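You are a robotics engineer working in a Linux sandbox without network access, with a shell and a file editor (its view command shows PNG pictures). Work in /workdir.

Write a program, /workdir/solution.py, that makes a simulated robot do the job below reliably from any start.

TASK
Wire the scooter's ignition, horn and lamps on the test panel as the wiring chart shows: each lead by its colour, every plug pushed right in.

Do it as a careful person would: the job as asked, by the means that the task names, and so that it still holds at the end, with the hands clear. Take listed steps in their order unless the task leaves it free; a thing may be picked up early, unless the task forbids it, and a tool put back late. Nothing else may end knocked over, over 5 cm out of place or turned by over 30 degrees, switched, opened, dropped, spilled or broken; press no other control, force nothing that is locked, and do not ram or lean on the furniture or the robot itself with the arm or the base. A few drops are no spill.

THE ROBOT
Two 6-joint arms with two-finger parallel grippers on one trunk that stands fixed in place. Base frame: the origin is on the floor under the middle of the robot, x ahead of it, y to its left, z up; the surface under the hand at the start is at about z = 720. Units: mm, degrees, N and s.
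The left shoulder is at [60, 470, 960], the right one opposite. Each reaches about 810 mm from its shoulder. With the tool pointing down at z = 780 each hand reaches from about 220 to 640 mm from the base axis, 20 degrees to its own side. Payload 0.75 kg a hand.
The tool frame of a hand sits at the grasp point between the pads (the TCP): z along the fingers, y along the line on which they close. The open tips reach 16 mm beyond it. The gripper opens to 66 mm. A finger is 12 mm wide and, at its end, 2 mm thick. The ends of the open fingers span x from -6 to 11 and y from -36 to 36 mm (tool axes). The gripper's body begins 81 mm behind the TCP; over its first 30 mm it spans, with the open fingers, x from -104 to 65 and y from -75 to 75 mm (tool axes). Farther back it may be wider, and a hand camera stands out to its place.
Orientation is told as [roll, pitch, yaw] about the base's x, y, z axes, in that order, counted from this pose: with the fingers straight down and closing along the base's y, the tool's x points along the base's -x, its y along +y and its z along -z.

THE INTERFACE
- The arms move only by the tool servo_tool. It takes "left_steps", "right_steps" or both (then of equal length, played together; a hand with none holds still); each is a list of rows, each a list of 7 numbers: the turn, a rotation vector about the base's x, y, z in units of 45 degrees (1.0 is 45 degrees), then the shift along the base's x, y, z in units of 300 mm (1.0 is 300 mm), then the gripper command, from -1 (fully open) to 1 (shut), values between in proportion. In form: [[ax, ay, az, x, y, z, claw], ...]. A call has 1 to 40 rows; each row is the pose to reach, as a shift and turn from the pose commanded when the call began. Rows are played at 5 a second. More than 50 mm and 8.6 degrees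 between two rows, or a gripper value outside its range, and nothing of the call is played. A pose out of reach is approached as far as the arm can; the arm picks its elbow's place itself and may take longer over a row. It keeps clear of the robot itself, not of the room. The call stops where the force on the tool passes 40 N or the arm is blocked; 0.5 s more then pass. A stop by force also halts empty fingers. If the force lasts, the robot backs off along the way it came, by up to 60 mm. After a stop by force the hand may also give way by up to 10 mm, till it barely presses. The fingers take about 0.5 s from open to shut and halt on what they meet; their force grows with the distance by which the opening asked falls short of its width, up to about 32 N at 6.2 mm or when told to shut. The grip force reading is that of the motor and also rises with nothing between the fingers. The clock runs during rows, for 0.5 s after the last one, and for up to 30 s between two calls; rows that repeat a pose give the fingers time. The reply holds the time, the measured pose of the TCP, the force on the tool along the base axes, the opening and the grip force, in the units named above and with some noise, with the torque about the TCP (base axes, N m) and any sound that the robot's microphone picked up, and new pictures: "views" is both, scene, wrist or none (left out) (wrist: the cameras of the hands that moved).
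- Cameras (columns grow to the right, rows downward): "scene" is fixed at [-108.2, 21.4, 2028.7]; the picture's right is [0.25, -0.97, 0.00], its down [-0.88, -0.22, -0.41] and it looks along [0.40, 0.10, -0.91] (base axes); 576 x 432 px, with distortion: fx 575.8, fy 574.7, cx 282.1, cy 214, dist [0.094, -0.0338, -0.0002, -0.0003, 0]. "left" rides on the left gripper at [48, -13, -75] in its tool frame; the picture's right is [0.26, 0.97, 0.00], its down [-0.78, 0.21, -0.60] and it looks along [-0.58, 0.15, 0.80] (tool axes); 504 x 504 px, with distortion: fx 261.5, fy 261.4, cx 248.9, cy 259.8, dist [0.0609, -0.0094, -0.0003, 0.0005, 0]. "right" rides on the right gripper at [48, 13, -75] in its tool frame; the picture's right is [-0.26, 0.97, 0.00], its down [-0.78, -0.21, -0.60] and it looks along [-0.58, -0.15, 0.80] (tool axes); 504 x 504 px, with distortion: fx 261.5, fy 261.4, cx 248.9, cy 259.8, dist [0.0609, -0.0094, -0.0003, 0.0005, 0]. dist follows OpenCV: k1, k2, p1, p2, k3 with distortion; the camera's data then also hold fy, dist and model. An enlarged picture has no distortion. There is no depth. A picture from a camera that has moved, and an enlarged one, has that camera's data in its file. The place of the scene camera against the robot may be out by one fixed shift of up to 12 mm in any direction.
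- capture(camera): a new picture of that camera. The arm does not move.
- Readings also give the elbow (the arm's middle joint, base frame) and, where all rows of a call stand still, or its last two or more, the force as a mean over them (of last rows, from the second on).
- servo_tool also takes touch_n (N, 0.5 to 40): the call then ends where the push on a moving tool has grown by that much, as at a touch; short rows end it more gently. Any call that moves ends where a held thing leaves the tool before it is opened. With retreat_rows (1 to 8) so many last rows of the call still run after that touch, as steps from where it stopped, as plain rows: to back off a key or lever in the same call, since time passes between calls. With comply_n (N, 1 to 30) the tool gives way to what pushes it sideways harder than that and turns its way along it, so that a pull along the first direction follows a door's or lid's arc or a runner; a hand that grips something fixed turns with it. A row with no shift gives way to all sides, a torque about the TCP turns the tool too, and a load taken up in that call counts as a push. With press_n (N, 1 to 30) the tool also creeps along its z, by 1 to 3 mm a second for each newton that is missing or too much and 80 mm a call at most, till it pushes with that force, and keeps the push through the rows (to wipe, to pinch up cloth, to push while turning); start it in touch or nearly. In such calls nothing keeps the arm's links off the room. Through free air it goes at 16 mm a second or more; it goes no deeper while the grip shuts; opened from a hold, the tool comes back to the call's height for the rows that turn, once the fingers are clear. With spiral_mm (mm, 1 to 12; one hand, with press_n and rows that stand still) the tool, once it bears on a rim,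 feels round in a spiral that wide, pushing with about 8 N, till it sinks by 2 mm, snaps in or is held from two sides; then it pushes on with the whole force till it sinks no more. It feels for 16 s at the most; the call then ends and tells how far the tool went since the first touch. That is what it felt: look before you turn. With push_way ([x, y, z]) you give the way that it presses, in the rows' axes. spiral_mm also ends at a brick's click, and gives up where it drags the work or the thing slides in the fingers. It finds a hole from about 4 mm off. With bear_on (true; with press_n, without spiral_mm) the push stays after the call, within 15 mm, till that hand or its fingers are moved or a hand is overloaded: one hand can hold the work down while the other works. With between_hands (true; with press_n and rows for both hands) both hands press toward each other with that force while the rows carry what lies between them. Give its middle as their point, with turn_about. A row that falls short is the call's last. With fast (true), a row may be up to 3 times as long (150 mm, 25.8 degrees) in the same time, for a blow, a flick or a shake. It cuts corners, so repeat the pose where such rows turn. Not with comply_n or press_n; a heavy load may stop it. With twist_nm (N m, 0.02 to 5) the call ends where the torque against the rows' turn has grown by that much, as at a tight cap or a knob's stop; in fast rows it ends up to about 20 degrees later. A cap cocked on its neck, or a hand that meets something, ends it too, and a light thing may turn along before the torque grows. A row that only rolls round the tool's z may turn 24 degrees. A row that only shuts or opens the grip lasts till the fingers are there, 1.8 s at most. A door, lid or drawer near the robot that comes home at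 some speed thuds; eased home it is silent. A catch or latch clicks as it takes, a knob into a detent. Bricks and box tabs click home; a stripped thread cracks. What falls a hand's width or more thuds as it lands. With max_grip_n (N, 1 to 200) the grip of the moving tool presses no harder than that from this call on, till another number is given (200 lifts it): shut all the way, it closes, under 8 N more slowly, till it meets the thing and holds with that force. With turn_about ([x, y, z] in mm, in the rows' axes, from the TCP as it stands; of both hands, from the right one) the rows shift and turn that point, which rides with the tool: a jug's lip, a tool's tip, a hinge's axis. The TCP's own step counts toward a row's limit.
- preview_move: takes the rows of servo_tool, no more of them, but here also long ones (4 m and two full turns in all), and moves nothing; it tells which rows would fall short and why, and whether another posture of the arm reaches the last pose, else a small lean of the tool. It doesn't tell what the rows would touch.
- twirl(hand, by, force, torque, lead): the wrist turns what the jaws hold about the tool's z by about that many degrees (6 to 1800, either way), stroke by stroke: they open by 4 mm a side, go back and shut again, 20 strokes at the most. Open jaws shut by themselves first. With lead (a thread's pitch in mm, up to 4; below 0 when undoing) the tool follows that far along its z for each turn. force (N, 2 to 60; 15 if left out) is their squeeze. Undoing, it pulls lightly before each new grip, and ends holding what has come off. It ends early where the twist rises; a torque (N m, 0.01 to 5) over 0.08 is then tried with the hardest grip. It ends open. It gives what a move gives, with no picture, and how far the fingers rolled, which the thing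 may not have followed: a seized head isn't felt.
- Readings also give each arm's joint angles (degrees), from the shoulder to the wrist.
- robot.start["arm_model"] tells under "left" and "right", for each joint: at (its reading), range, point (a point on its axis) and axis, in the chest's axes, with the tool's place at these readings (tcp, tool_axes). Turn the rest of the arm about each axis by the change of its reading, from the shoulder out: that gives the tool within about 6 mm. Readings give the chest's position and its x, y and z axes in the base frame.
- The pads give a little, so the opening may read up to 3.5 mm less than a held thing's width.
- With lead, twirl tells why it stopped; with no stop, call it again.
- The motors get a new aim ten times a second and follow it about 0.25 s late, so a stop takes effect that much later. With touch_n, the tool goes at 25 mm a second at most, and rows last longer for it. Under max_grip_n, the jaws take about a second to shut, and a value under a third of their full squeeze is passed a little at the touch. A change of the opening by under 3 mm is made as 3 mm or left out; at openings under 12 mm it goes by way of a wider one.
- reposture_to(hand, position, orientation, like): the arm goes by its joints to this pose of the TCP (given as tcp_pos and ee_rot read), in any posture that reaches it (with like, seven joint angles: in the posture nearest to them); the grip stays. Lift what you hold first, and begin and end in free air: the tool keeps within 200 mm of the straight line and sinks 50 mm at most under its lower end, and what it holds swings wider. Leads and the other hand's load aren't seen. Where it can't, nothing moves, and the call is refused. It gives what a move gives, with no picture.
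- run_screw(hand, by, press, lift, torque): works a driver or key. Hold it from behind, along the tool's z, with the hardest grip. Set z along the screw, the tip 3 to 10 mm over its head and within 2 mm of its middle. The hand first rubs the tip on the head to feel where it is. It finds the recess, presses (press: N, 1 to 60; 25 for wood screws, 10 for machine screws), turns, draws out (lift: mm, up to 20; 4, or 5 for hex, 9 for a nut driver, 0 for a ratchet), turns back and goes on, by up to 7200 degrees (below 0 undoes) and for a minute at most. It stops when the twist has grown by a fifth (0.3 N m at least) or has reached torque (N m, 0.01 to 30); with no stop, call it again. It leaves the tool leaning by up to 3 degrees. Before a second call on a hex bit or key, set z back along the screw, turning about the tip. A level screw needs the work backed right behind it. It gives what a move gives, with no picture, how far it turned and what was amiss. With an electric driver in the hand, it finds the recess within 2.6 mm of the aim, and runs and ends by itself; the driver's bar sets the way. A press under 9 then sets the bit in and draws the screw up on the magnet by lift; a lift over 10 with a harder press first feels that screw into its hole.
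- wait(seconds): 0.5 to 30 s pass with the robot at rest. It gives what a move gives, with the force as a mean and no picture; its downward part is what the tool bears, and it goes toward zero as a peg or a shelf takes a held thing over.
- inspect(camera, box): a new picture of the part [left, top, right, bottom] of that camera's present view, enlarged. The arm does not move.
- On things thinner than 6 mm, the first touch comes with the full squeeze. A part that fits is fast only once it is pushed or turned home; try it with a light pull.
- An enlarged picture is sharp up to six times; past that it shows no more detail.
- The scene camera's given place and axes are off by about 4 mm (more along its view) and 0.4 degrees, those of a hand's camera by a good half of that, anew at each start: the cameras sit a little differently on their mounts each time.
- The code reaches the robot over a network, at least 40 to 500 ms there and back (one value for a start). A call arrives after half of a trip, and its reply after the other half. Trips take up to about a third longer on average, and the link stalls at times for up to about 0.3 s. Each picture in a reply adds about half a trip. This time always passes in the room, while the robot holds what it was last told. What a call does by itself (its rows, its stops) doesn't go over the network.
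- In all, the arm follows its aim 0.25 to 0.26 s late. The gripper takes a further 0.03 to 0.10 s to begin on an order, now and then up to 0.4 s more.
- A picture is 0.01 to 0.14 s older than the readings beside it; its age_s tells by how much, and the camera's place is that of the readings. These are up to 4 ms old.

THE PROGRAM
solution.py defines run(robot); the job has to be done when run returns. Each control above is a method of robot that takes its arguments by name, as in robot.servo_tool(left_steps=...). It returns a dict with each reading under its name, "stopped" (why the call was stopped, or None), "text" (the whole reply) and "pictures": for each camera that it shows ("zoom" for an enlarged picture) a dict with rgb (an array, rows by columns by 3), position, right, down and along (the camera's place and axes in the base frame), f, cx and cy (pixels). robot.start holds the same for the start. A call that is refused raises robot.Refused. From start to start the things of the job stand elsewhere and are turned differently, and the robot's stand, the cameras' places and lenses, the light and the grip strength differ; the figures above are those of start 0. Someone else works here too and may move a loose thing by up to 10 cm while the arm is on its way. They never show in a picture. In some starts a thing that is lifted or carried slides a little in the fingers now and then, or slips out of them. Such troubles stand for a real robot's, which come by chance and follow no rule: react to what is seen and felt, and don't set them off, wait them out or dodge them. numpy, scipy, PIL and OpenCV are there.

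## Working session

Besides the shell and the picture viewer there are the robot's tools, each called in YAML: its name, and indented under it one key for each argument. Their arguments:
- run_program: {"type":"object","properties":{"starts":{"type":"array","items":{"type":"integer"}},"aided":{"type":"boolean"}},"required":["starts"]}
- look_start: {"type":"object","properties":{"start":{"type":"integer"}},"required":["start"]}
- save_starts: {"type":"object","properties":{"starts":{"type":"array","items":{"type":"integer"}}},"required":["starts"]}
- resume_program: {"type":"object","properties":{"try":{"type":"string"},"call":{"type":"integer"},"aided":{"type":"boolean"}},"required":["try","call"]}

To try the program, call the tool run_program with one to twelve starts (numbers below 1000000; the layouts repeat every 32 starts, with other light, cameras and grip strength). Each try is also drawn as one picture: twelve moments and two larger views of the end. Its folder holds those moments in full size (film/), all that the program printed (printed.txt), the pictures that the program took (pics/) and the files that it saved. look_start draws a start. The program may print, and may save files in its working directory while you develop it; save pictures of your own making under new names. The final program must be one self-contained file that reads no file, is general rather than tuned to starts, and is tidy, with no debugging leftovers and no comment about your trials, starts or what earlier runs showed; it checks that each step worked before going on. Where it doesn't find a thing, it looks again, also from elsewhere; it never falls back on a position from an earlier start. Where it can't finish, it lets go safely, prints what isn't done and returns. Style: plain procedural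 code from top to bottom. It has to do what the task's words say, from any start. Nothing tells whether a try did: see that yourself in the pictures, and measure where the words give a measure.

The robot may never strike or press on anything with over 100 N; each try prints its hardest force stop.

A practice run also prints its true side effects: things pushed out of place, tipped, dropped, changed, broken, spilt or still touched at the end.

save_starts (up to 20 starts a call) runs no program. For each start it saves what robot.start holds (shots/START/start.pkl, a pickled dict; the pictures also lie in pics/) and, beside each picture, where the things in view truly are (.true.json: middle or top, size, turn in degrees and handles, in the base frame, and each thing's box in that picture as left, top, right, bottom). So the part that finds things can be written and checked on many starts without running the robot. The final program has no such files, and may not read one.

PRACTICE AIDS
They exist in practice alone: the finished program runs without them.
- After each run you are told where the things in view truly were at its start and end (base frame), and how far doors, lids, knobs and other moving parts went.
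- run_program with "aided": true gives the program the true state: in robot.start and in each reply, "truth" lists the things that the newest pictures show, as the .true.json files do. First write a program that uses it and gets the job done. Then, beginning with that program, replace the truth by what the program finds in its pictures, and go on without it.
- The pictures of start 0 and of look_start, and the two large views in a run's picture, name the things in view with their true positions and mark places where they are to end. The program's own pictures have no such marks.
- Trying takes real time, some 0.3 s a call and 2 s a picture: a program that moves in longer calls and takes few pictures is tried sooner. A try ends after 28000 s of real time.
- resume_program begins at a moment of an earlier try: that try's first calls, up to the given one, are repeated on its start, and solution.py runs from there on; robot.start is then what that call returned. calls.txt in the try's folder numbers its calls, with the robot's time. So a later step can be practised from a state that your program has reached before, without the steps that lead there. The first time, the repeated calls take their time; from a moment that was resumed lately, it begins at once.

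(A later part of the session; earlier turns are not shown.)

View /workdir/tmp/m1.png

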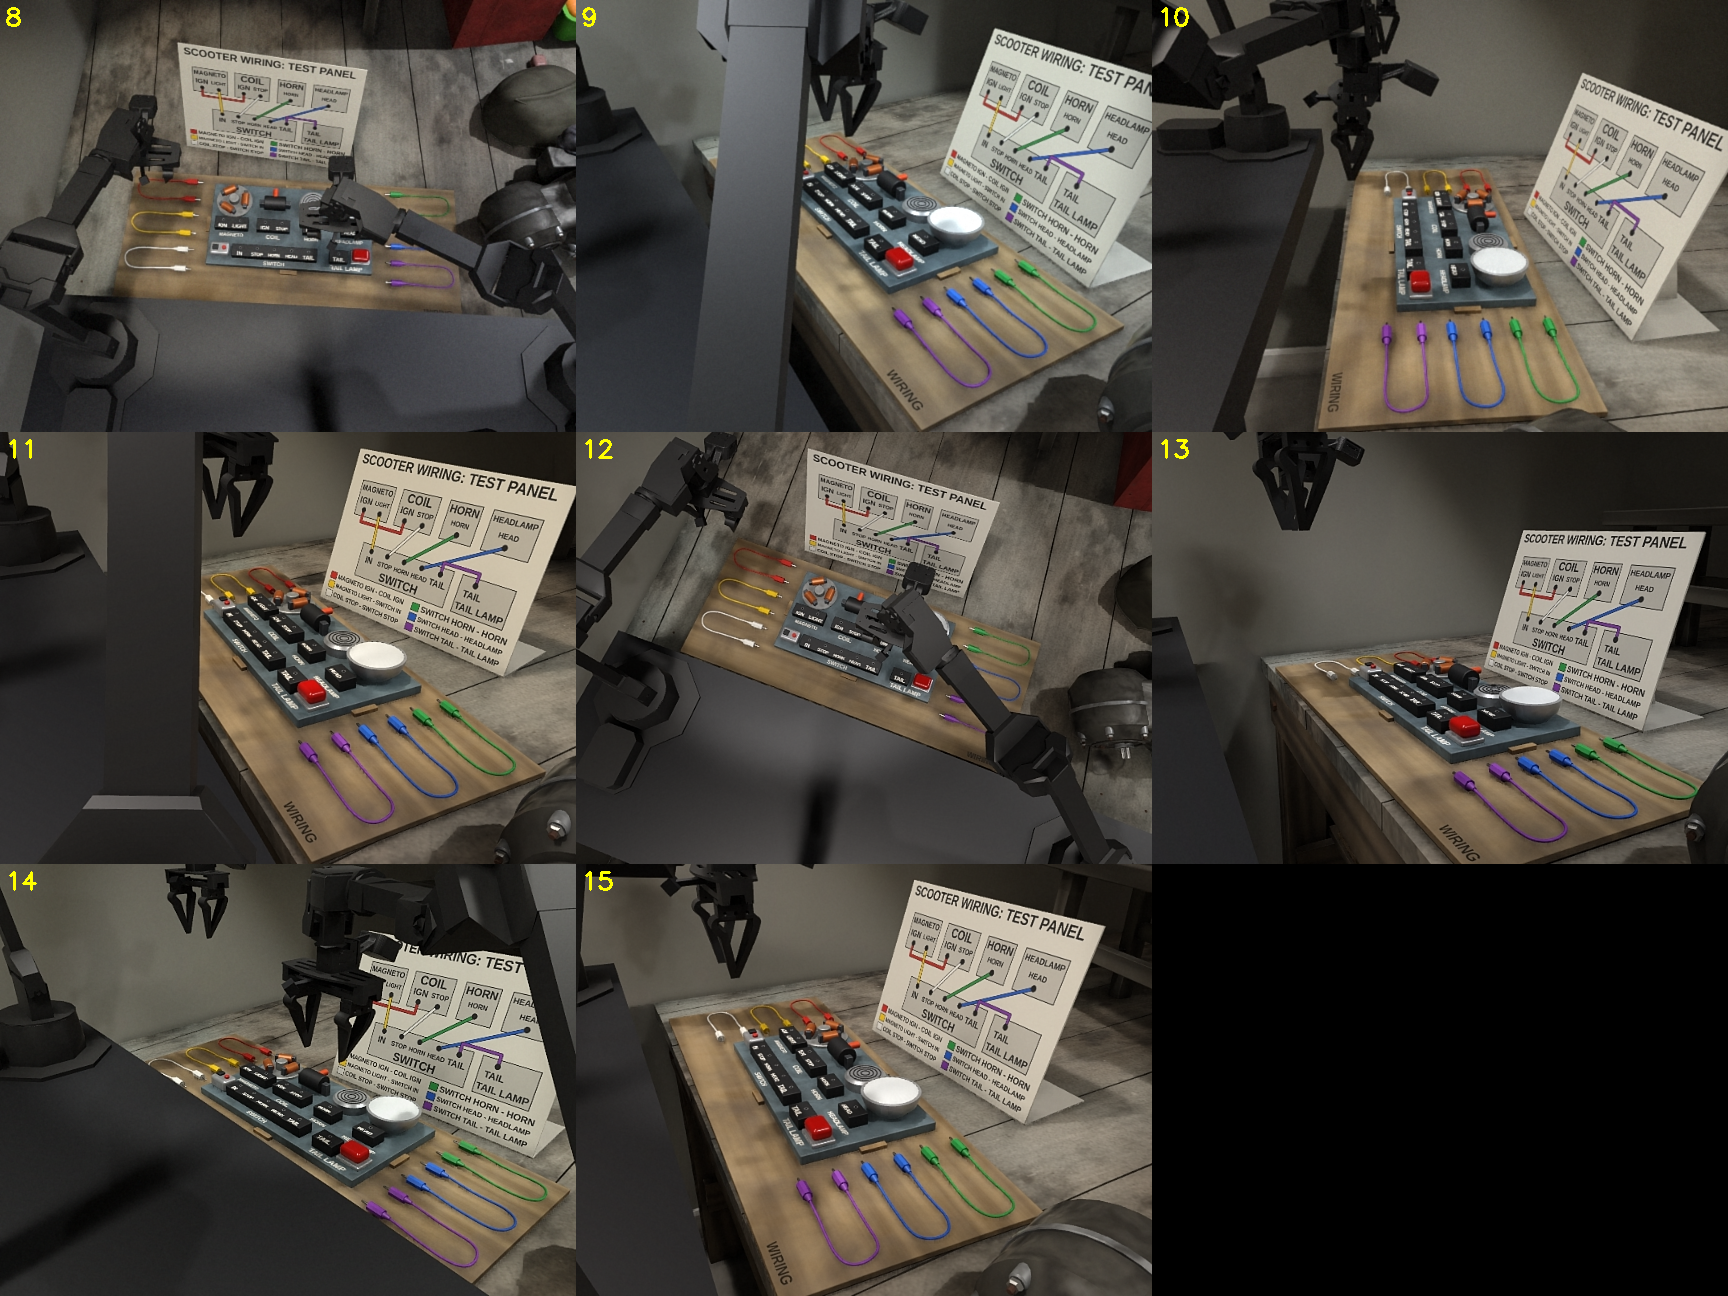

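```bash
cd /workdir; cat > base.py <<'EOF'
import numpy as np, cv2, pickle, time
from scipy.spatial.transform import Rotation as Rot
np.set_printoptions(precision=2, suppress=True, linewidth=200)
R0 = np.diag([-1.0, 1, -1])
S = {}
def rpy(r, p, y):
    return Rot.from_euler('xyz', [r, p, y], degrees=True).as_matrix() @ R0
def init(robot):
    S['robot'] = robot; S['last'] = robot.start; S['claw'] = {h: 1 - robot.start[h + '_finger_gap'] / 33 for h in ('left', 'right')}; S['n'] = 0
def pose(h):
    r = S['last']
    return np.array(r[h + '_tcp_pos'], float), rpy(*r[h + '_ee_rot'])
def brief(h):
    r = S['last']
    return ' '.join(f"{k}={r[h + '_' + k]}" for k in ('tcp_pos', 'ee_rot', 'ft_force', 'finger_gap', 'joint angles')) + f" t={r['clock']} stop={r['stopped']}"
def rel(h, dp, rv=(0, 0, 0), claw=None, step=25, hold=2, **kw):
    dp = np.array(dp, float); rv = np.array(rv, float)
    if claw is not None: S['claw'][h] = claw
    c = float(np.clip(S['claw'][h], -1, 1))
    n = int(max(1, np.ceil(np.linalg.norm(dp) / step), np.ceil(np.linalg.norm(rv) / 7)))
    rows = [[*(rv * k / n / 45), *(dp * k / n / 300), c] for k in range(1, n + 1)]
    rows += [rows[-1]] * hold
    S['last'] = S['robot'].servo_tool(**{h + '_steps': [[float(v) for v in r] for r in rows]}, **kw)
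    return S['last']
def goto(h, p, R, it=1, **kw):
    for _ in range(it):
        p0, Rc = pose(h)
        rel(h, np.array(p) - p0, Rot.from_matrix(R @ Rc.T).as_rotvec(degrees=True), **kw)
    print(h, 'goto', np.array(p), brief(h))
def snap(cam, name, box=None):
    r = S['robot'].capture(camera=cam) if box is None else S['robot'].inspect(camera=cam, box=[int(b) for b in box])
    pic = r['pictures'][cam if box is None else 'zoom']
    pickle.dump(dict(pic=pic, last={k: v for k, v in S['last'].items() if k != 'pictures'}, truth=r.get('truth')), open(name + '.pkl', 'wb'))
    return r
EOF
cat > e1.py <<'EOF'
def run(robot):
    init(robot)
    r = snap('scene', 'chart', [280, 50, 520, 300]); print(r['text']); print({k: (v if k != 'rgb' else v.shape) for k, v in r['pictures']['zoom'].items()}); print(r.keys())
    snap('scene', 'panel', [120, 170, 370, 340])
    snap('scene', 'plugs', [250, 280, 390, 380])
    goto('left', [330, 420, 1000], rpy(0, 0, 0))
    print(S['last']['text'])
    goto('right', [480, 60, 900], rpy(0, 30, 0), it=2)
    snap('right', 'top0')
    r = snap('right', 'top0z', [0, 0, 504, 504]); print({k: (v if k != 'rgb' else v.shape) for k, v in r['pictures']['zoom'].items()})
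    snap('scene', 'hand', [130, 0, 400, 220])
EOF
cat base.py e1.py > solution.py
```

```text
(no output)
```

run_program:
  starts: [1]
  aided: true

```text
start 1: the program ran to its end; ended at 8 s after 9 calls; force stops 0; side effects: none; picture: runs/004_start1/film.png
truly, at the start (base frame, mm): red lead middle [627.0, 482.0, 735.0]; red plug middle [604.0, 398.0, 739.0], turned 1.0 degrees; red plug middle [652.0, 399.0, 739.0], turned 1.0 degrees; yellow lead middle [537.0, 481.0, 735.0]; yellow plug middle [514.0, 397.0, 739.0], turned 1.0 degrees; yellow plug middle [562.0, 397.0, 739.0], turned 1.0 degrees; white lead middle [446.0, 480.0, 735.0]; white plug middle [424.0, 396.0, 739.0], turned 1.0 degrees; white plug middle [472.0, 396.0, 739.0], turned 1.0 degrees; green lead middle [635.0, -186.0, 735.0]; green plug middle [610.0, -103.0, 739.0], turned 1.0 degrees; green plug middle [658.0, -102.0, 739.0], turned 1.0 degrees; blue lead middle [545.0, -188.0, 735.0]; blue plug middle [520.0, -104.0, 739.0], turned 1.0 degrees; blue plug middle [568.0, -104.0, 739.0], turned 1.0 degrees; purple lead middle [455.0, -189.0, 735.0]
truly, at the end (base frame, mm): red lead middle [627.0, 482.0, 735.0]; red plug middle [604.0, 398.0, 739.0], turned 1.0 degrees; red plug middle [652.0, 399.0, 739.0], turned 1.0 degrees; yellow lead middle [537.0, 481.0, 735.0]; yellow plug middle [514.0, 397.0, 739.0], turned 1.0 degrees; yellow plug middle [562.0, 397.0, 739.0], turned 1.0 degrees; white lead middle [446.0, 480.0, 735.0]; white plug middle [424.0, 396.0, 739.0], turned 1.0 degrees; white plug middle [472.0, 396.0, 739.0], turned 1.0 degrees; green lead middle [635.0, -186.0, 735.0]; green plug middle [610.0, -103.0, 739.0], turned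 1.0 degrees; green plug middle [658.0, -102.0, 739.0], turned 1.0 degrees; blue lead middle [545.0, -188.0, 735.0]; blue plug middle [520.0, -104.0, 739.0], turned 1.0 degrees; blue plug middle [568.0, -104.0, 739.0], turned 1.0 degrees; purple lead middle [455.0, -189.0, 735.0]
1.75 times; it has an f, cx and cy of its own
{'position': array([  65.8, -570.7, 1216.3]), 'right': array([ 0.78, -0.62,  0.  ]), 'down': array([-0.26, -0.33, -0.91]), 'along': array([ 0.56,  0.71, -0.42]), 'f': 973.1, 'cx': 84.9, 'cy': 284.8, 'age_s': 0.013, 'rgb': (435, 576, 3)}
dict_keys(['stopped', 'text', '1.75 times; it has an f, cx and cy of its own', 'truth', 'pictures'])
left goto [ 330  420 1000] tcp_pos=[331.5, 416.7, 999.1] ee_rot=[-0.1, -0.1, 0.1] ft_force=[3.1, -0.6, 1.0] finger_gap=65.9 joint angles=[11.0, -14.3, 0.0, 117.1, 0.1, 77.1, 11.0] t=3.5 stop=None
clock: 3.5
left_tcp_pos: [331.5, 416.7, 999.1]
left_ee_rot: [-0.1, -0.1, 0.1]
left_ft_force: [3.1, -0.6, 1.0]
left_mean force: [4.42, -0.94, 0.45]
left_ft_torque: [-0.02, -0.16, 0.03]
left_finger_gap: 65.9
left_grasp_force: 0.1
left_joint angles: [11.0, -14.3, 0.0, 117.1, 0.1, 77.1, 11.0]
left_elbow: [43.9, 473.0, 1265.0]
right_tcp_pos: [288.3, -17.9, 1046.7]
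right_ee_rot: [-0.7, 0.4, 0.2]
right_ft_force: [2.8, 4.5, 2.3]
right_mean force: [2.68, 4.61, 2.36]
right_ft_torque: [-0.11, 0.03, -0.04]
right_finger_gap: 65.9
right_grasp_force: 0.1
right_joint angles: [63.2, 34.2, 0.0, 41.9, 0.1, 104.7, 62.9]
right_elbow: [158.0, -276.2, 1174.8]
left joints allow a turn about the tool's z of: [180.0, -160.0]
chest position: [-0.0, -0.1, 959.9]
chest axes: [[1.0, 0.0, 0.0], [0.0, 1.0, 0.0], [0.0, 0.0, 1.0]]
right goto [480  60 900] tcp_pos=[325.1, -3.9, 1017.6] ee_rot=[-0.3, 6.3, 0.1] ft_force=[-2.9, -3.6, -0.3] finger_gap=65.9 joint angles=[58.4, 51.1, 0.0, 16.5, 5.8, 115.9, 60.7] t=6.0 stop=None
{'position': array([ 285.2,    8.7, 1097.6]), 'right': array([ 0.25,  0.97, -0.03]), 'down': array([ 0.84, -0.2 ,  0.51]), 'along': array([ 0.48, -0.16, -0.86]), 'f': 273.2, 'cx': 249.3, 'cy': 259.0, 'age_s': 0.013, 'rgb': (504, 504, 3)}
```

```bash
cd /workdir; ls runs/004_start1 runs/004_start1/*/; cat runs/004_start1/calls.txt | cut -c1-200; cat > show.py <<'EOF'
import sys,pickle,cv2,numpy as np
# usage: show.py out cols dir name...
out,cols,d=sys.argv[1],int(sys.argv[2]),sys.argv[3]
ims=[]
for n in sys.argv[4:]:
    if n.endswith('.png') or n.endswith('.jpg'): im=cv2.imread(f'{d}/{n}')
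    else: im=pickle.load(open(f'{d}/{n}.pkl','rb'))['pic']['rgb'][:,:,::-1].copy()
    im=(255*(im/255.)**0.7).astype(np.uint8)
    cv2.putText(im,n[-28:],(3,14),0,0.45,(0,255,255),1)
    ims.append(im)
H=max(i.shape[0] for i in ims);W=max(i.shape[1] for i in ims)
ims=[np.pad(i,((0,H-i.shape[0]),(0,W-i.shape[1]),(0,0))) for i in ims]
while len(ims)%cols: ims.append(ims[0]*0)
cv2.imwrite(f'tmp/{out}.png',np.vstack([np.hstack(ims[i:i+cols]) for i in range(0,len(ims),cols)]))
EOF
python3 show.py a 3 runs/004_start1 chart panel plugs top0 top0z hand
```

```text
runs/004_start1:
calls.txt
chart.pkl
film
film.png
hand.pkl
panel.pkl
pics
plugs.pkl
printed.txt
solution.py
top0.pkl
top0z.pkl

runs/004_start1/film/:
00_0s.png
01_0s.png
02_0s.png
03_5s.png
04_5s.png
05_5s.png
06_5s.png
07_5s.png
08_5s.png
09_8s.png
10_8s.png
11_8s.png

runs/004_start1/pics/:
000_left.json
000_left.png
000_right.json
000_right.png
000_scene.json
000_scene.png
001_zoom.json
001_zoom.png
002_zoom.json
002_zoom.png
003_zoom.json
003_zoom.png
008_right.json
008_right.png
009_zoom.json
009_zoom.png
010_zoom.json
010_zoom.png
1 0.2 s inspect
2 0.6 s inspect
3 1.1 s inspect
4 3.5 s servo_tool
5 5.0 s servo_tool
6 6.0 s servo_tool
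7 6.4 s capture
8 6.8 s inspect
9 7.3 s inspect
```

View /workdir/tmp/a.png

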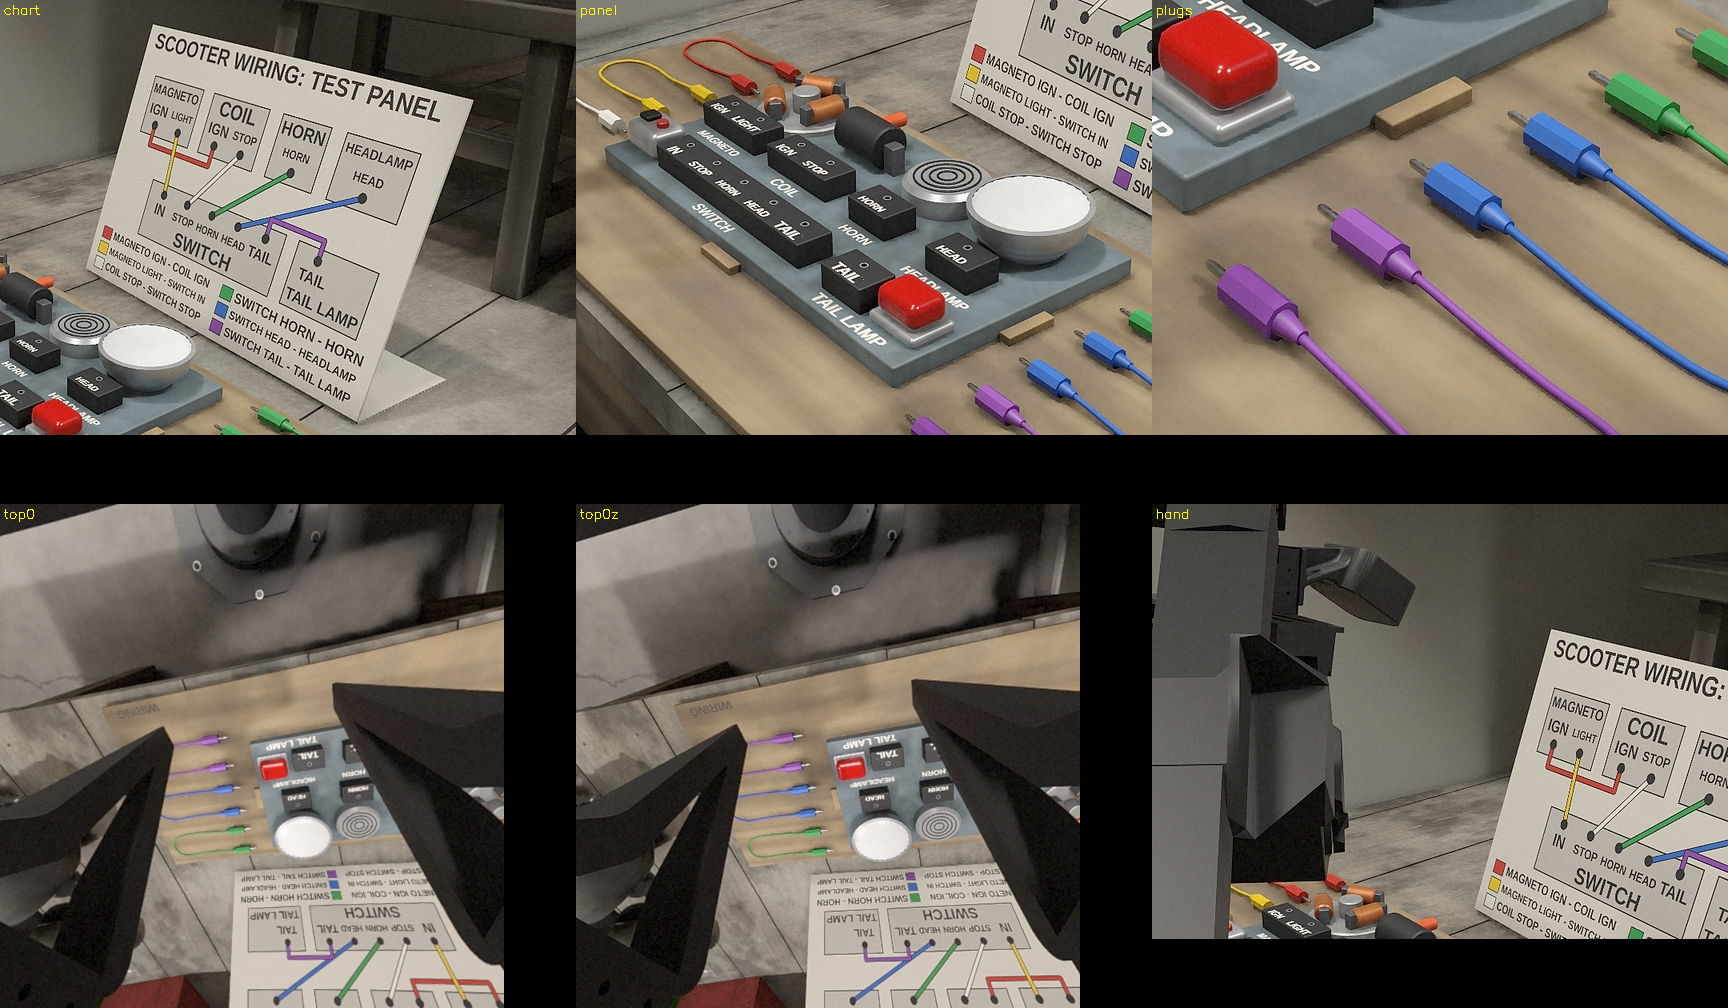

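```bash
cd /workdir; cat >> base.py <<'EOF'
SIDE = {'left': -1, 'right': 1}
UPPER, FORE, HAND, CRANK = 305.94, 300.0, 200.0, 11.31
LIM = np.array([[-175, 175], [-104, 70], [2, 178], [-175, 175], [-105, 126], [-175, 175]], float)
def rot(axes, *a):
    return Rot.from_euler(axes, a if len(a) > 1 else a[0], degrees=True).as_matrix()
def shoulder(h):
    return np.array([60.0, -470.0 * SIDE[h], 960.0])
def joints(h):
    q = np.array(S['last'][h + '_joint angles'], float)[[0, 1, 3, 4, 5, 6]]
    q[[0, 3, 5]] *= SIDE[h]
    return q
def fk(h, q):
    elbow = shoulder(h) + UPPER * rot('ZY', q[0], q[1] + CRANK)[:, 2] if False else shoulder(h) + UPPER * rot('ZYZ', q[0], q[1] + CRANK, 0)[:, 2]
    F = rot('ZYZ', q[0], q[1] + q[2], 0)
    R = F @ rot('ZYZ', *q[3:])
    return elbow + FORE * F[:, 2] + HAND * R[:, 2], R
def ik(h, p, R):
    w = np.array(p) - HAND * R[:, 2] - shoulder(h)
    d = np.linalg.norm(w)
    if not 60 < d < UPPER + FORE - 3: return []
    lean = np.degrees(np.arctan2(np.hypot(w[0], w[1]), w[2]))
    u = lean - np.degrees(np.arccos((UPPER**2 + d * d - FORE**2) / (2 * UPPER * d)))
    f = lean + np.degrees(np.arccos((FORE**2 + d * d - UPPER**2) / (2 * FORE * d)))
    head = np.degrees(np.arctan2(w[1], w[0]))
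    a, b, c = Rot.from_matrix(rot('ZYZ', head, f, 0).T @ R).as_euler('ZYZ', degrees=True)
    out = []
    for wr in ((a, b, c), (a + 180, -b, c + 180)):
        q = np.array([head, u - CRANK, f - u + CRANK, *((np.array(wr) + 180) % 360 - 180)])
        if np.all(q > LIM[:, 0] + 3) and np.all(q < LIM[:, 1] - 3): out.append(q)
    return out
def gotoq(h, p, R, claw=None, it=2, **kw):
    q0 = joints(h)
    sols = ik(h, p, R)
    if not sols:
        print('NO IK', h, p); return False
    q1 = min(sols, key=lambda q: np.abs(q - q0).max())
    if claw is not None: S['claw'][h] = claw
    p0, Ra = fk(h, q0)
    n = int(np.ceil(max(np.abs(q1 - q0).max() / 6, np.linalg.norm(p - p0) / 25, np.degrees(Rot.from_matrix(R @ Ra.T).magnitude()) / 6, 1)))
    path = [fk(h, q0 + (q1 - q0) * k / n) for k in range(n + 1)]
    for i in range(0, n, 36):
        pa, Ra = path[i]
        rows = [[*(Rot.from_matrix(Rk @ Ra.T).as_rotvec(degrees=True) / 45), *((pk - pa) / 300), S['claw'][h]] for pk, Rk in path[i + 1:i + 37]]
        S['last'] = S['robot'].servo_tool(**{h + '_steps': [[float(np.clip(v, -1, 1)) if j == 6 else float(v) for j, v in enumerate(r)] for r in rows + [rows[-1]]]}, **kw)
    if it > 1: goto(h, p, R, it=it - 1)
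    else: print(h, 'gotoq', p, brief(h))
    return True
def project(pic, P):
    c = (np.array(P, float) - pic['position']) @ np.array([pic['right'], pic['down'], pic['along']]).T
    return c[..., :2] / c[..., 2:] * pic['f'] + [pic['cx'], pic['cy']]
EOF
python3 - <<'EOF'
exec(open('/workdir/base.py').read())
import pickle
for s in (0,1,5):
    S['last']=pickle.load(open(f'/workdir/shots/{s}/start.pkl','rb'))
    for h in SIDE:
        q=joints(h);p,R=fk(h,q);p2,R2=pose(h)
        print(h,p-p2,Rot.from_matrix(R@R2.T).as_rotvec(degrees=True),q,ik(h,p2,R2))
d=pickle.load(open('/workdir/shots/0/start.pkl','rb'))['pictures']['scene']
def back(pic,uv,z):
    K=np.array([[pic['f'],0,pic['cx']],[0,pic.get('fy',pic['f']),pic['cy']],[0,0,1]])
    n=cv2.undistortPoints(np.array([uv],float),K,pic.get('dist',np.zeros(5)))[0,0]
    r=pic['right']*n[0]+pic['down']*n[1]+pic['along']
    return pic['position']+r*(z-pic['position'][2])/r[2]
for uv in [(110,277),(530,380)]: print(back(d,uv,890))
for uv in [(242,22),(413,98)]: print(back(d,uv,950))
for uv in [(232,123),(380,190)]: print(back(d,uv,720))
EOF
cat > e2.py <<'EOF'
def run(robot):
    init(robot)
    # start 4: board middle about (431, 137)
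    gotoq('right', np.array([330, -300, 950]), rpy(0, 0, 0))
    gotoq('left', np.array([300, 560, 950]), rpy(0, 0, 0))
    r = robot.capture(camera='scene'); pic = r['pictures']['scene']
    k = 0
    for x in (385, 480):
        for y in (260, 137, 10):
            u, v = project(pic, [x, y, 760])
            snap('scene', f's{k}', [u - 48, v - 36, u + 48, v + 36]); k += 1
    snap('scene', 'sall', [60, 80, 500, 410])
    k = 0
    for x, y in ((400, 250), (400, 140), (400, 60), (470, 250), (470, 130)):
        gotoq('left', np.array([x, y, 860]), rpy(0, 0, -15), claw=1)
        snap('left', f'l{k}'); snap('left', f'l{k}z', [110, 0, 390, 240]); k += 1
EOF
cat base.py e2.py > solution.py
```

```text
left [ 0.28 -0.01 -0.44] [ 0.04  0.09 -0.1 ] [-10.3 -15.2 110.4  -0.   85.6 -10.2] [array([-10.29, -15.32, 110.43,  -0.03,  85.6 , -10.29])]
right [-0.12  0.63 -0.39] [0.04 0.09 0.11] [64.1 37.  46.8  0.1 97.1 63.7] [array([64.09, 36.84, 47.  ,  0.01, 97.05, 63.79])]
left [-0.06 -0.51 -0.45] [ 0.02  0.08 -0.1 ] [-31.5  -7.9 111.8  -0.   76.9 -31.3] [array([-31.43,  -8.01, 111.83,   0.03,  76.9 , -31.34])]
right [ 0.07  0.66 -0.09] [0.04 0.1  0.12] [ 63.2  34.2  41.7   0.1 105.   62.9] [array([ 63.21,  33.98,  42.07,  -0.01, 104.85,  63.01])]
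left [ 0.18  0.56 -0.2 ] [ 0.09  0.09 -0.  ] [ -6.1  -0.4 102.9  -0.   78.4  -6. ] [array([ -6.15,  -0.5 , 102.98,  -0.09,  78.32,  -6.03])]
right [ 0.03  0.15 -0.52] [-0.05  0.07  0.09] [64.4 37.5 54.8  0.1 88.8 64.1] [array([64.41, 37.39, 54.9 ,  0.06, 88.74, 64.21])]
[164.19 453.88 890.  ]
[ 169.53 -389.92  890.  ]
[826.62 356.42 950.  ]
[710.28 -73.98 950.  ]
[688.44 360.95 720.  ]
[587.63 -58.42 720.  ]
```

run_program:
  starts: [4]
  aided: true

```text
start 4: the program ran to its end; ended at 40 s after 32 calls; force stops 0; side effects: none; picture: runs/005_start4/film.png
truly, at the start (base frame, mm): red lead middle [523.0, 471.0, 735.0]; red plug middle [499.0, 387.0, 739.0], turned 0.0 degrees; red plug middle [547.0, 387.0, 739.0], turned 0.0 degrees; yellow lead middle [433.0, 471.0, 735.0]; yellow plug middle [409.0, 387.0, 739.0], turned 0.0 degrees; yellow plug middle [457.0, 387.0, 739.0], turned 0.0 degrees; white lead middle [343.0, 471.0, 735.0]; white plug middle [319.0, 388.0, 739.0], turned 0.0 degrees; white plug middle [367.0, 388.0, 739.0], turned 0.0 degrees; green lead middle [520.0, -198.0, 735.0]; green plug middle [496.0, -114.0, 739.0], turned 0.0 degrees; green plug middle [544.0, -114.0, 739.0], turned 0.0 degrees; blue lead middle [430.0, -197.0, 735.0]; blue plug middle [406.0, -114.0, 739.0], turned 0.0 degrees; blue plug middle [454.0, -114.0, 739.0], turned 0.0 degrees; purple lead middle [339.0, -197.0, 735.0]
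truly, at the end (base frame, mm): red lead middle [523.0, 471.0, 735.0]; yellow plug middle [409.0, 387.0, 739.0], turned 0.0 degrees; yellow plug middle [457.0, 387.0, 739.0], turned 0.0 degrees; white lead middle [343.0, 471.0, 735.0]; white plug middle [319.0, 388.0, 739.0], turned 0.0 degrees; white plug middle [367.0, 388.0, 739.0], turned 0.0 degrees; green lead middle [520.0, -198.0, 735.0]; green plug middle [496.0, -114.0, 739.0], turned 0.0 degrees; green plug middle [544.0, -114.0, 739.0], turned 0.0 degrees; blue lead middle [430.0, -197.0, 735.0]; blue plug middle [406.0, -114.0, 739.0], turned 0.0 degrees; blue plug middle [454.0, -114.0, 739.0], turned 0.0 degrees; purple lead middle [339.0, -197.0, 735.0]; purple plug middle [316.0, -113.0, 739.0], turned 0.0 degrees; purple plug middle [364.0, -113.0, 739.0], turned 0.0 degrees; test panel middle [436.0, 137.0, 761.0], turned -90.0 degrees
right goto [ 330 -300  950] tcp_pos=[330.1, -300.6, 950.6] ee_rot=[0.2, -0.1, 0.0] ft_force=[4.4, 1.8, -0.4] finger_gap=66.0 joint angles=[32.0, -3.6, 0.0, 115.7, 0.2, 67.8, 31.9] t=5.1 stop=None
left goto [300 560 950] tcp_pos=[300.3, 559.9, 951.4] ee_rot=[-0.3, -0.2, 0.1] ft_force=[3.1, 0.8, 0.8] finger_gap=66.0 joint angles=[-20.7, -15.2, 0.0, 127.5, 0.3, 67.6, -20.8] t=9.8 stop=None
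left goto [400 250 860] tcp_pos=[400.4, 249.1, 860.3] ee_rot=[-0.1, -0.4, -14.9] ft_force=[-3.3, 2.5, 0.3] finger_gap=0.0 joint angles=[33.0, 18.9, 0.0, 104.4, 0.0, 56.4, 18.1] t=19.5 stop=None
left goto [400 140 860] tcp_pos=[401.0, 139.6, 859.9] ee_rot=[0.1, 0.0, -15.0] ft_force=[-2.2, 2.0, -1.0] finger_gap=0.0 joint angles=[44.1, 30.6, 0.0, 84.7, 0.0, 64.8, 29.1] t=24.2 stop=None
left goto [400  60 860] tcp_pos=[401.2, 60.4, 859.2] ee_rot=[0.1, 0.2, -14.9] ft_force=[-3.9, 3.4, -0.1] finger_gap=0.0 joint angles=[50.2, 42.2, 0.0, 64.0, 0.0, 74.1, 35.3] t=28.7 stop=None
left goto [470 250 860] tcp_pos=[469.2, 249.1, 859.0] ee_rot=[-0.3, 0.2, -15.4] ft_force=[5.7, -3.7, -1.4] finger_gap=0.0 joint angles=[28.2, 29.0, 0.0, 87.7, 0.3, 63.6, 12.6] t=34.2 stop=None
left goto [470 130 860] tcp_pos=[470.4, 131.1, 860.5] ee_rot=[0.2, 0.1, -14.7] ft_force=[-5.5, 4.6, 0.1] finger_gap=0.0 joint angles=[39.6, 41.9, 0.0, 64.2, -0.1, 74.1, 24.9] t=38.9 stop=None
```

```bash
cd /workdir; python3 show.py a 3 runs/005_start4 s0 s1 s2 s3 s4 s5;  python3 show.py b 3 runs/005_start4 l0 l0z l1z l2z l3z l4z; python3 -c "
import pickle
for n in ['s1','l1z']:
    d=pickle.load(open('runs/005_start4/'+n+'.pkl','rb'));print([t for t in d['truth'] if 'panel' in t['name'] or 'chart' in t['name']], d['pic']['f'], d['pic']['rgb'].shape, len(d['truth']))"
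```

```text
[] 2705.5 (435, 576, 3) 16
[] 478.4 (504, 504, 3) 16
```

View /workdir/tmp/a.png

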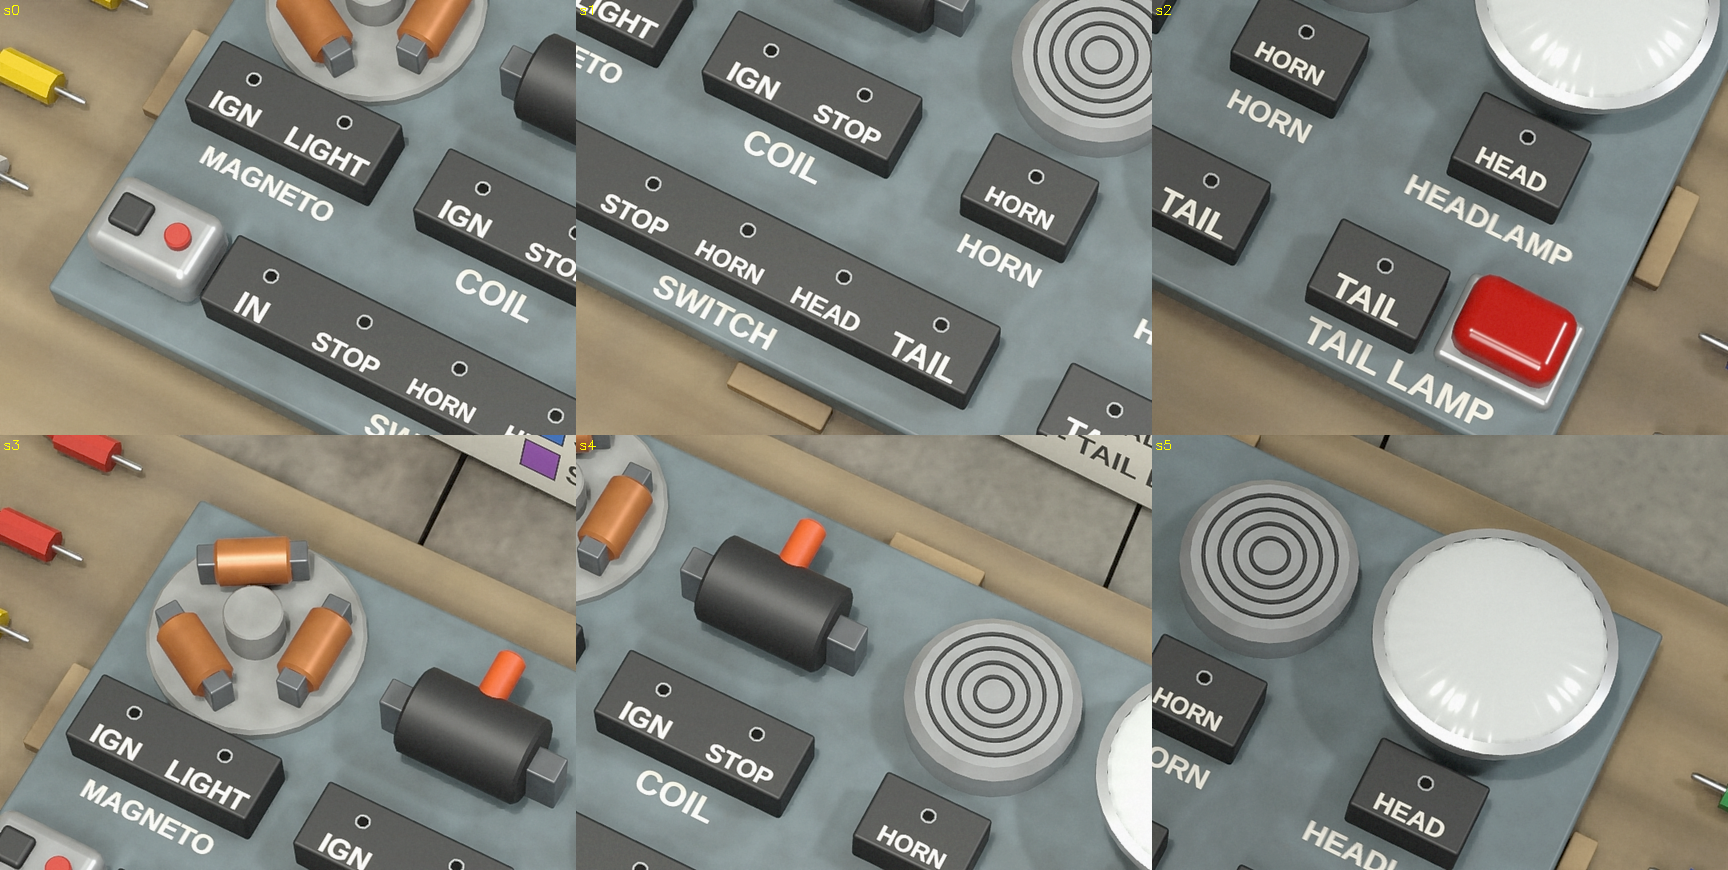

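View /workdir/tmp/b.png

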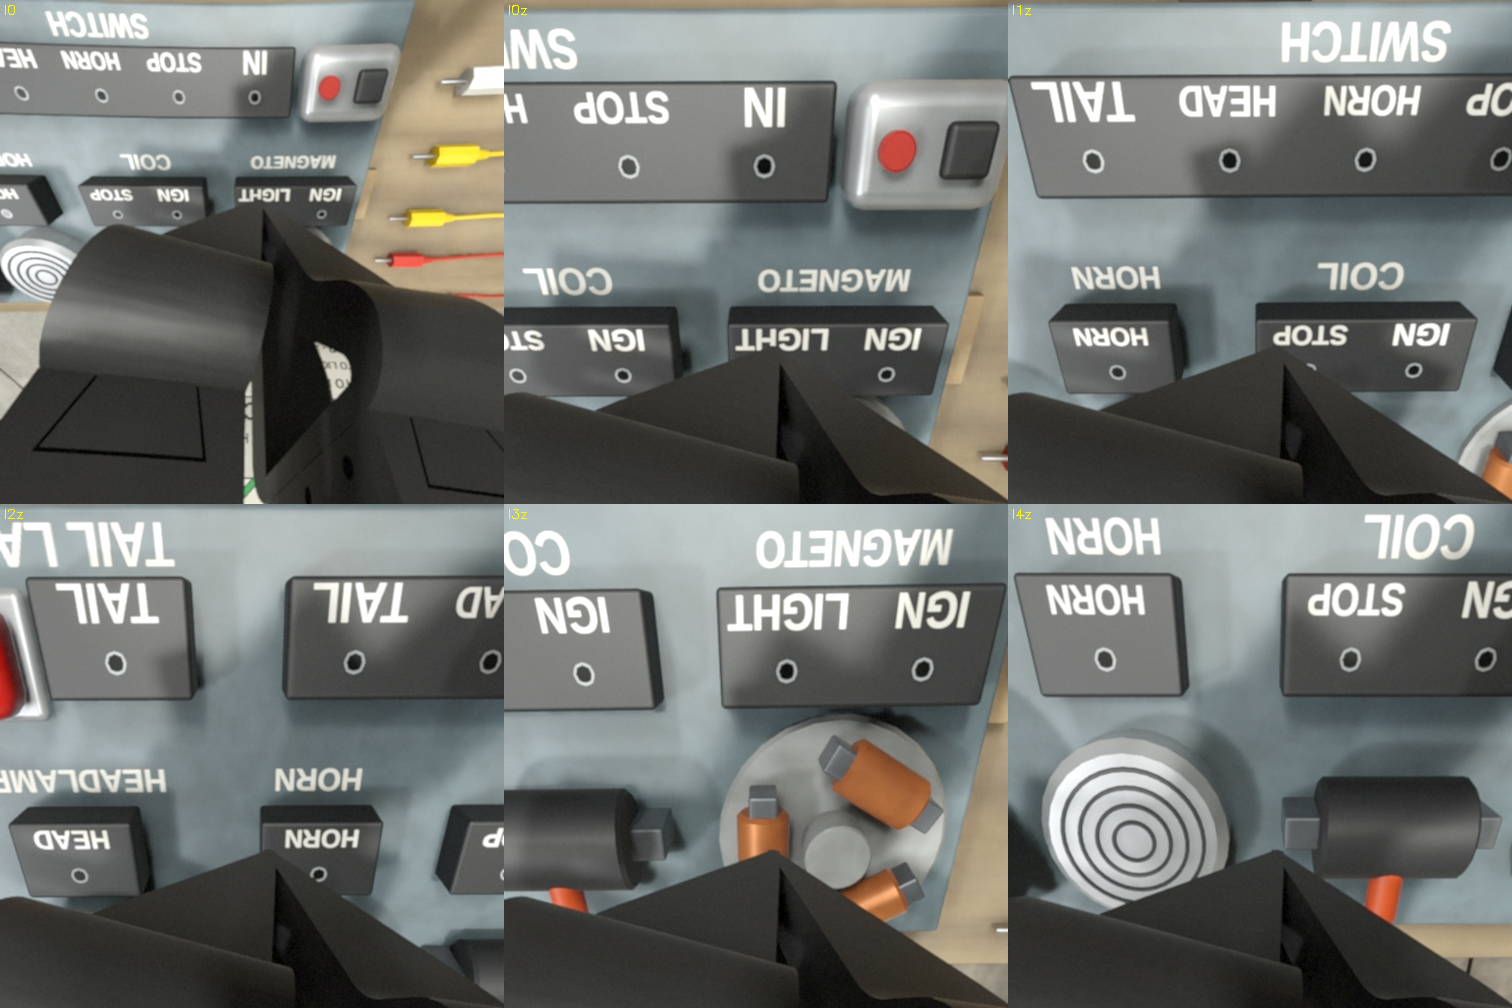

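```bash
cd /workdir; cat > ortho.py <<'EOF'
exec(open('/workdir/base.py').read())
def load(d,n): return pickle.load(open(f'{d}/{n}.pkl','rb'))['pic']
d='runs/005_start4'
k=4
xs=np.arange(570,300,-1/k); ys=np.arange(420,-20-120,-1/k)
X,Y=np.meshgrid(xs,ys,indexing='ij')
for name,z in (('o766',766),):
    out=np.zeros(X.shape+(3,),np.uint8)
    for n in ['sall']+[f's{i}' for i in range(6)]:
        pic=load(d,n)
        uv=project(pic,np.dstack([X,Y,X*0+z])).astype(np.float32)
        im=cv2.remap(pic['rgb'],uv[...,0],uv[...,1],cv2.INTER_CUBIC)
        H,W=pic['rgb'].shape[:2]
        ok=(uv[...,0]>1)&(uv[...,0]<W-2)&(uv[...,1]>1)&(uv[...,1]<H-2)
        out[ok]=im[ok]
    out=(255*(out[:,:,::-1]/255.)**0.7).astype(np.uint8).copy()
    for x in range(300,571,20):
        cv2.putText(out,str(x),(0,int((570-x)*k)),0,0.5,(0,255,255),1); cv2.line(out,(0,int((570-x)*k)),(15,int((570-x)*k)),(0,255,255))
    for y in range(-140,421,20):
        cv2.putText(out,str(y),(int((420-y)*k),25),0,0.5,(0,255,255),1); cv2.line(out,(int((420-y)*k),0),(int((420-y)*k),10),(0,255,255))
    cv2.imwrite(f'tmp/{name}.png',out[:,:2000])
print(load(d,'s0')['position'],load(d,'s0')['along'],load(d,'s1')['along'])
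EOF
python3 ortho.py
```

```text
[  75.7  -33.3 1712.2] [ 0.33  0.17 -0.93] [ 0.33  0.17 -0.93]
```

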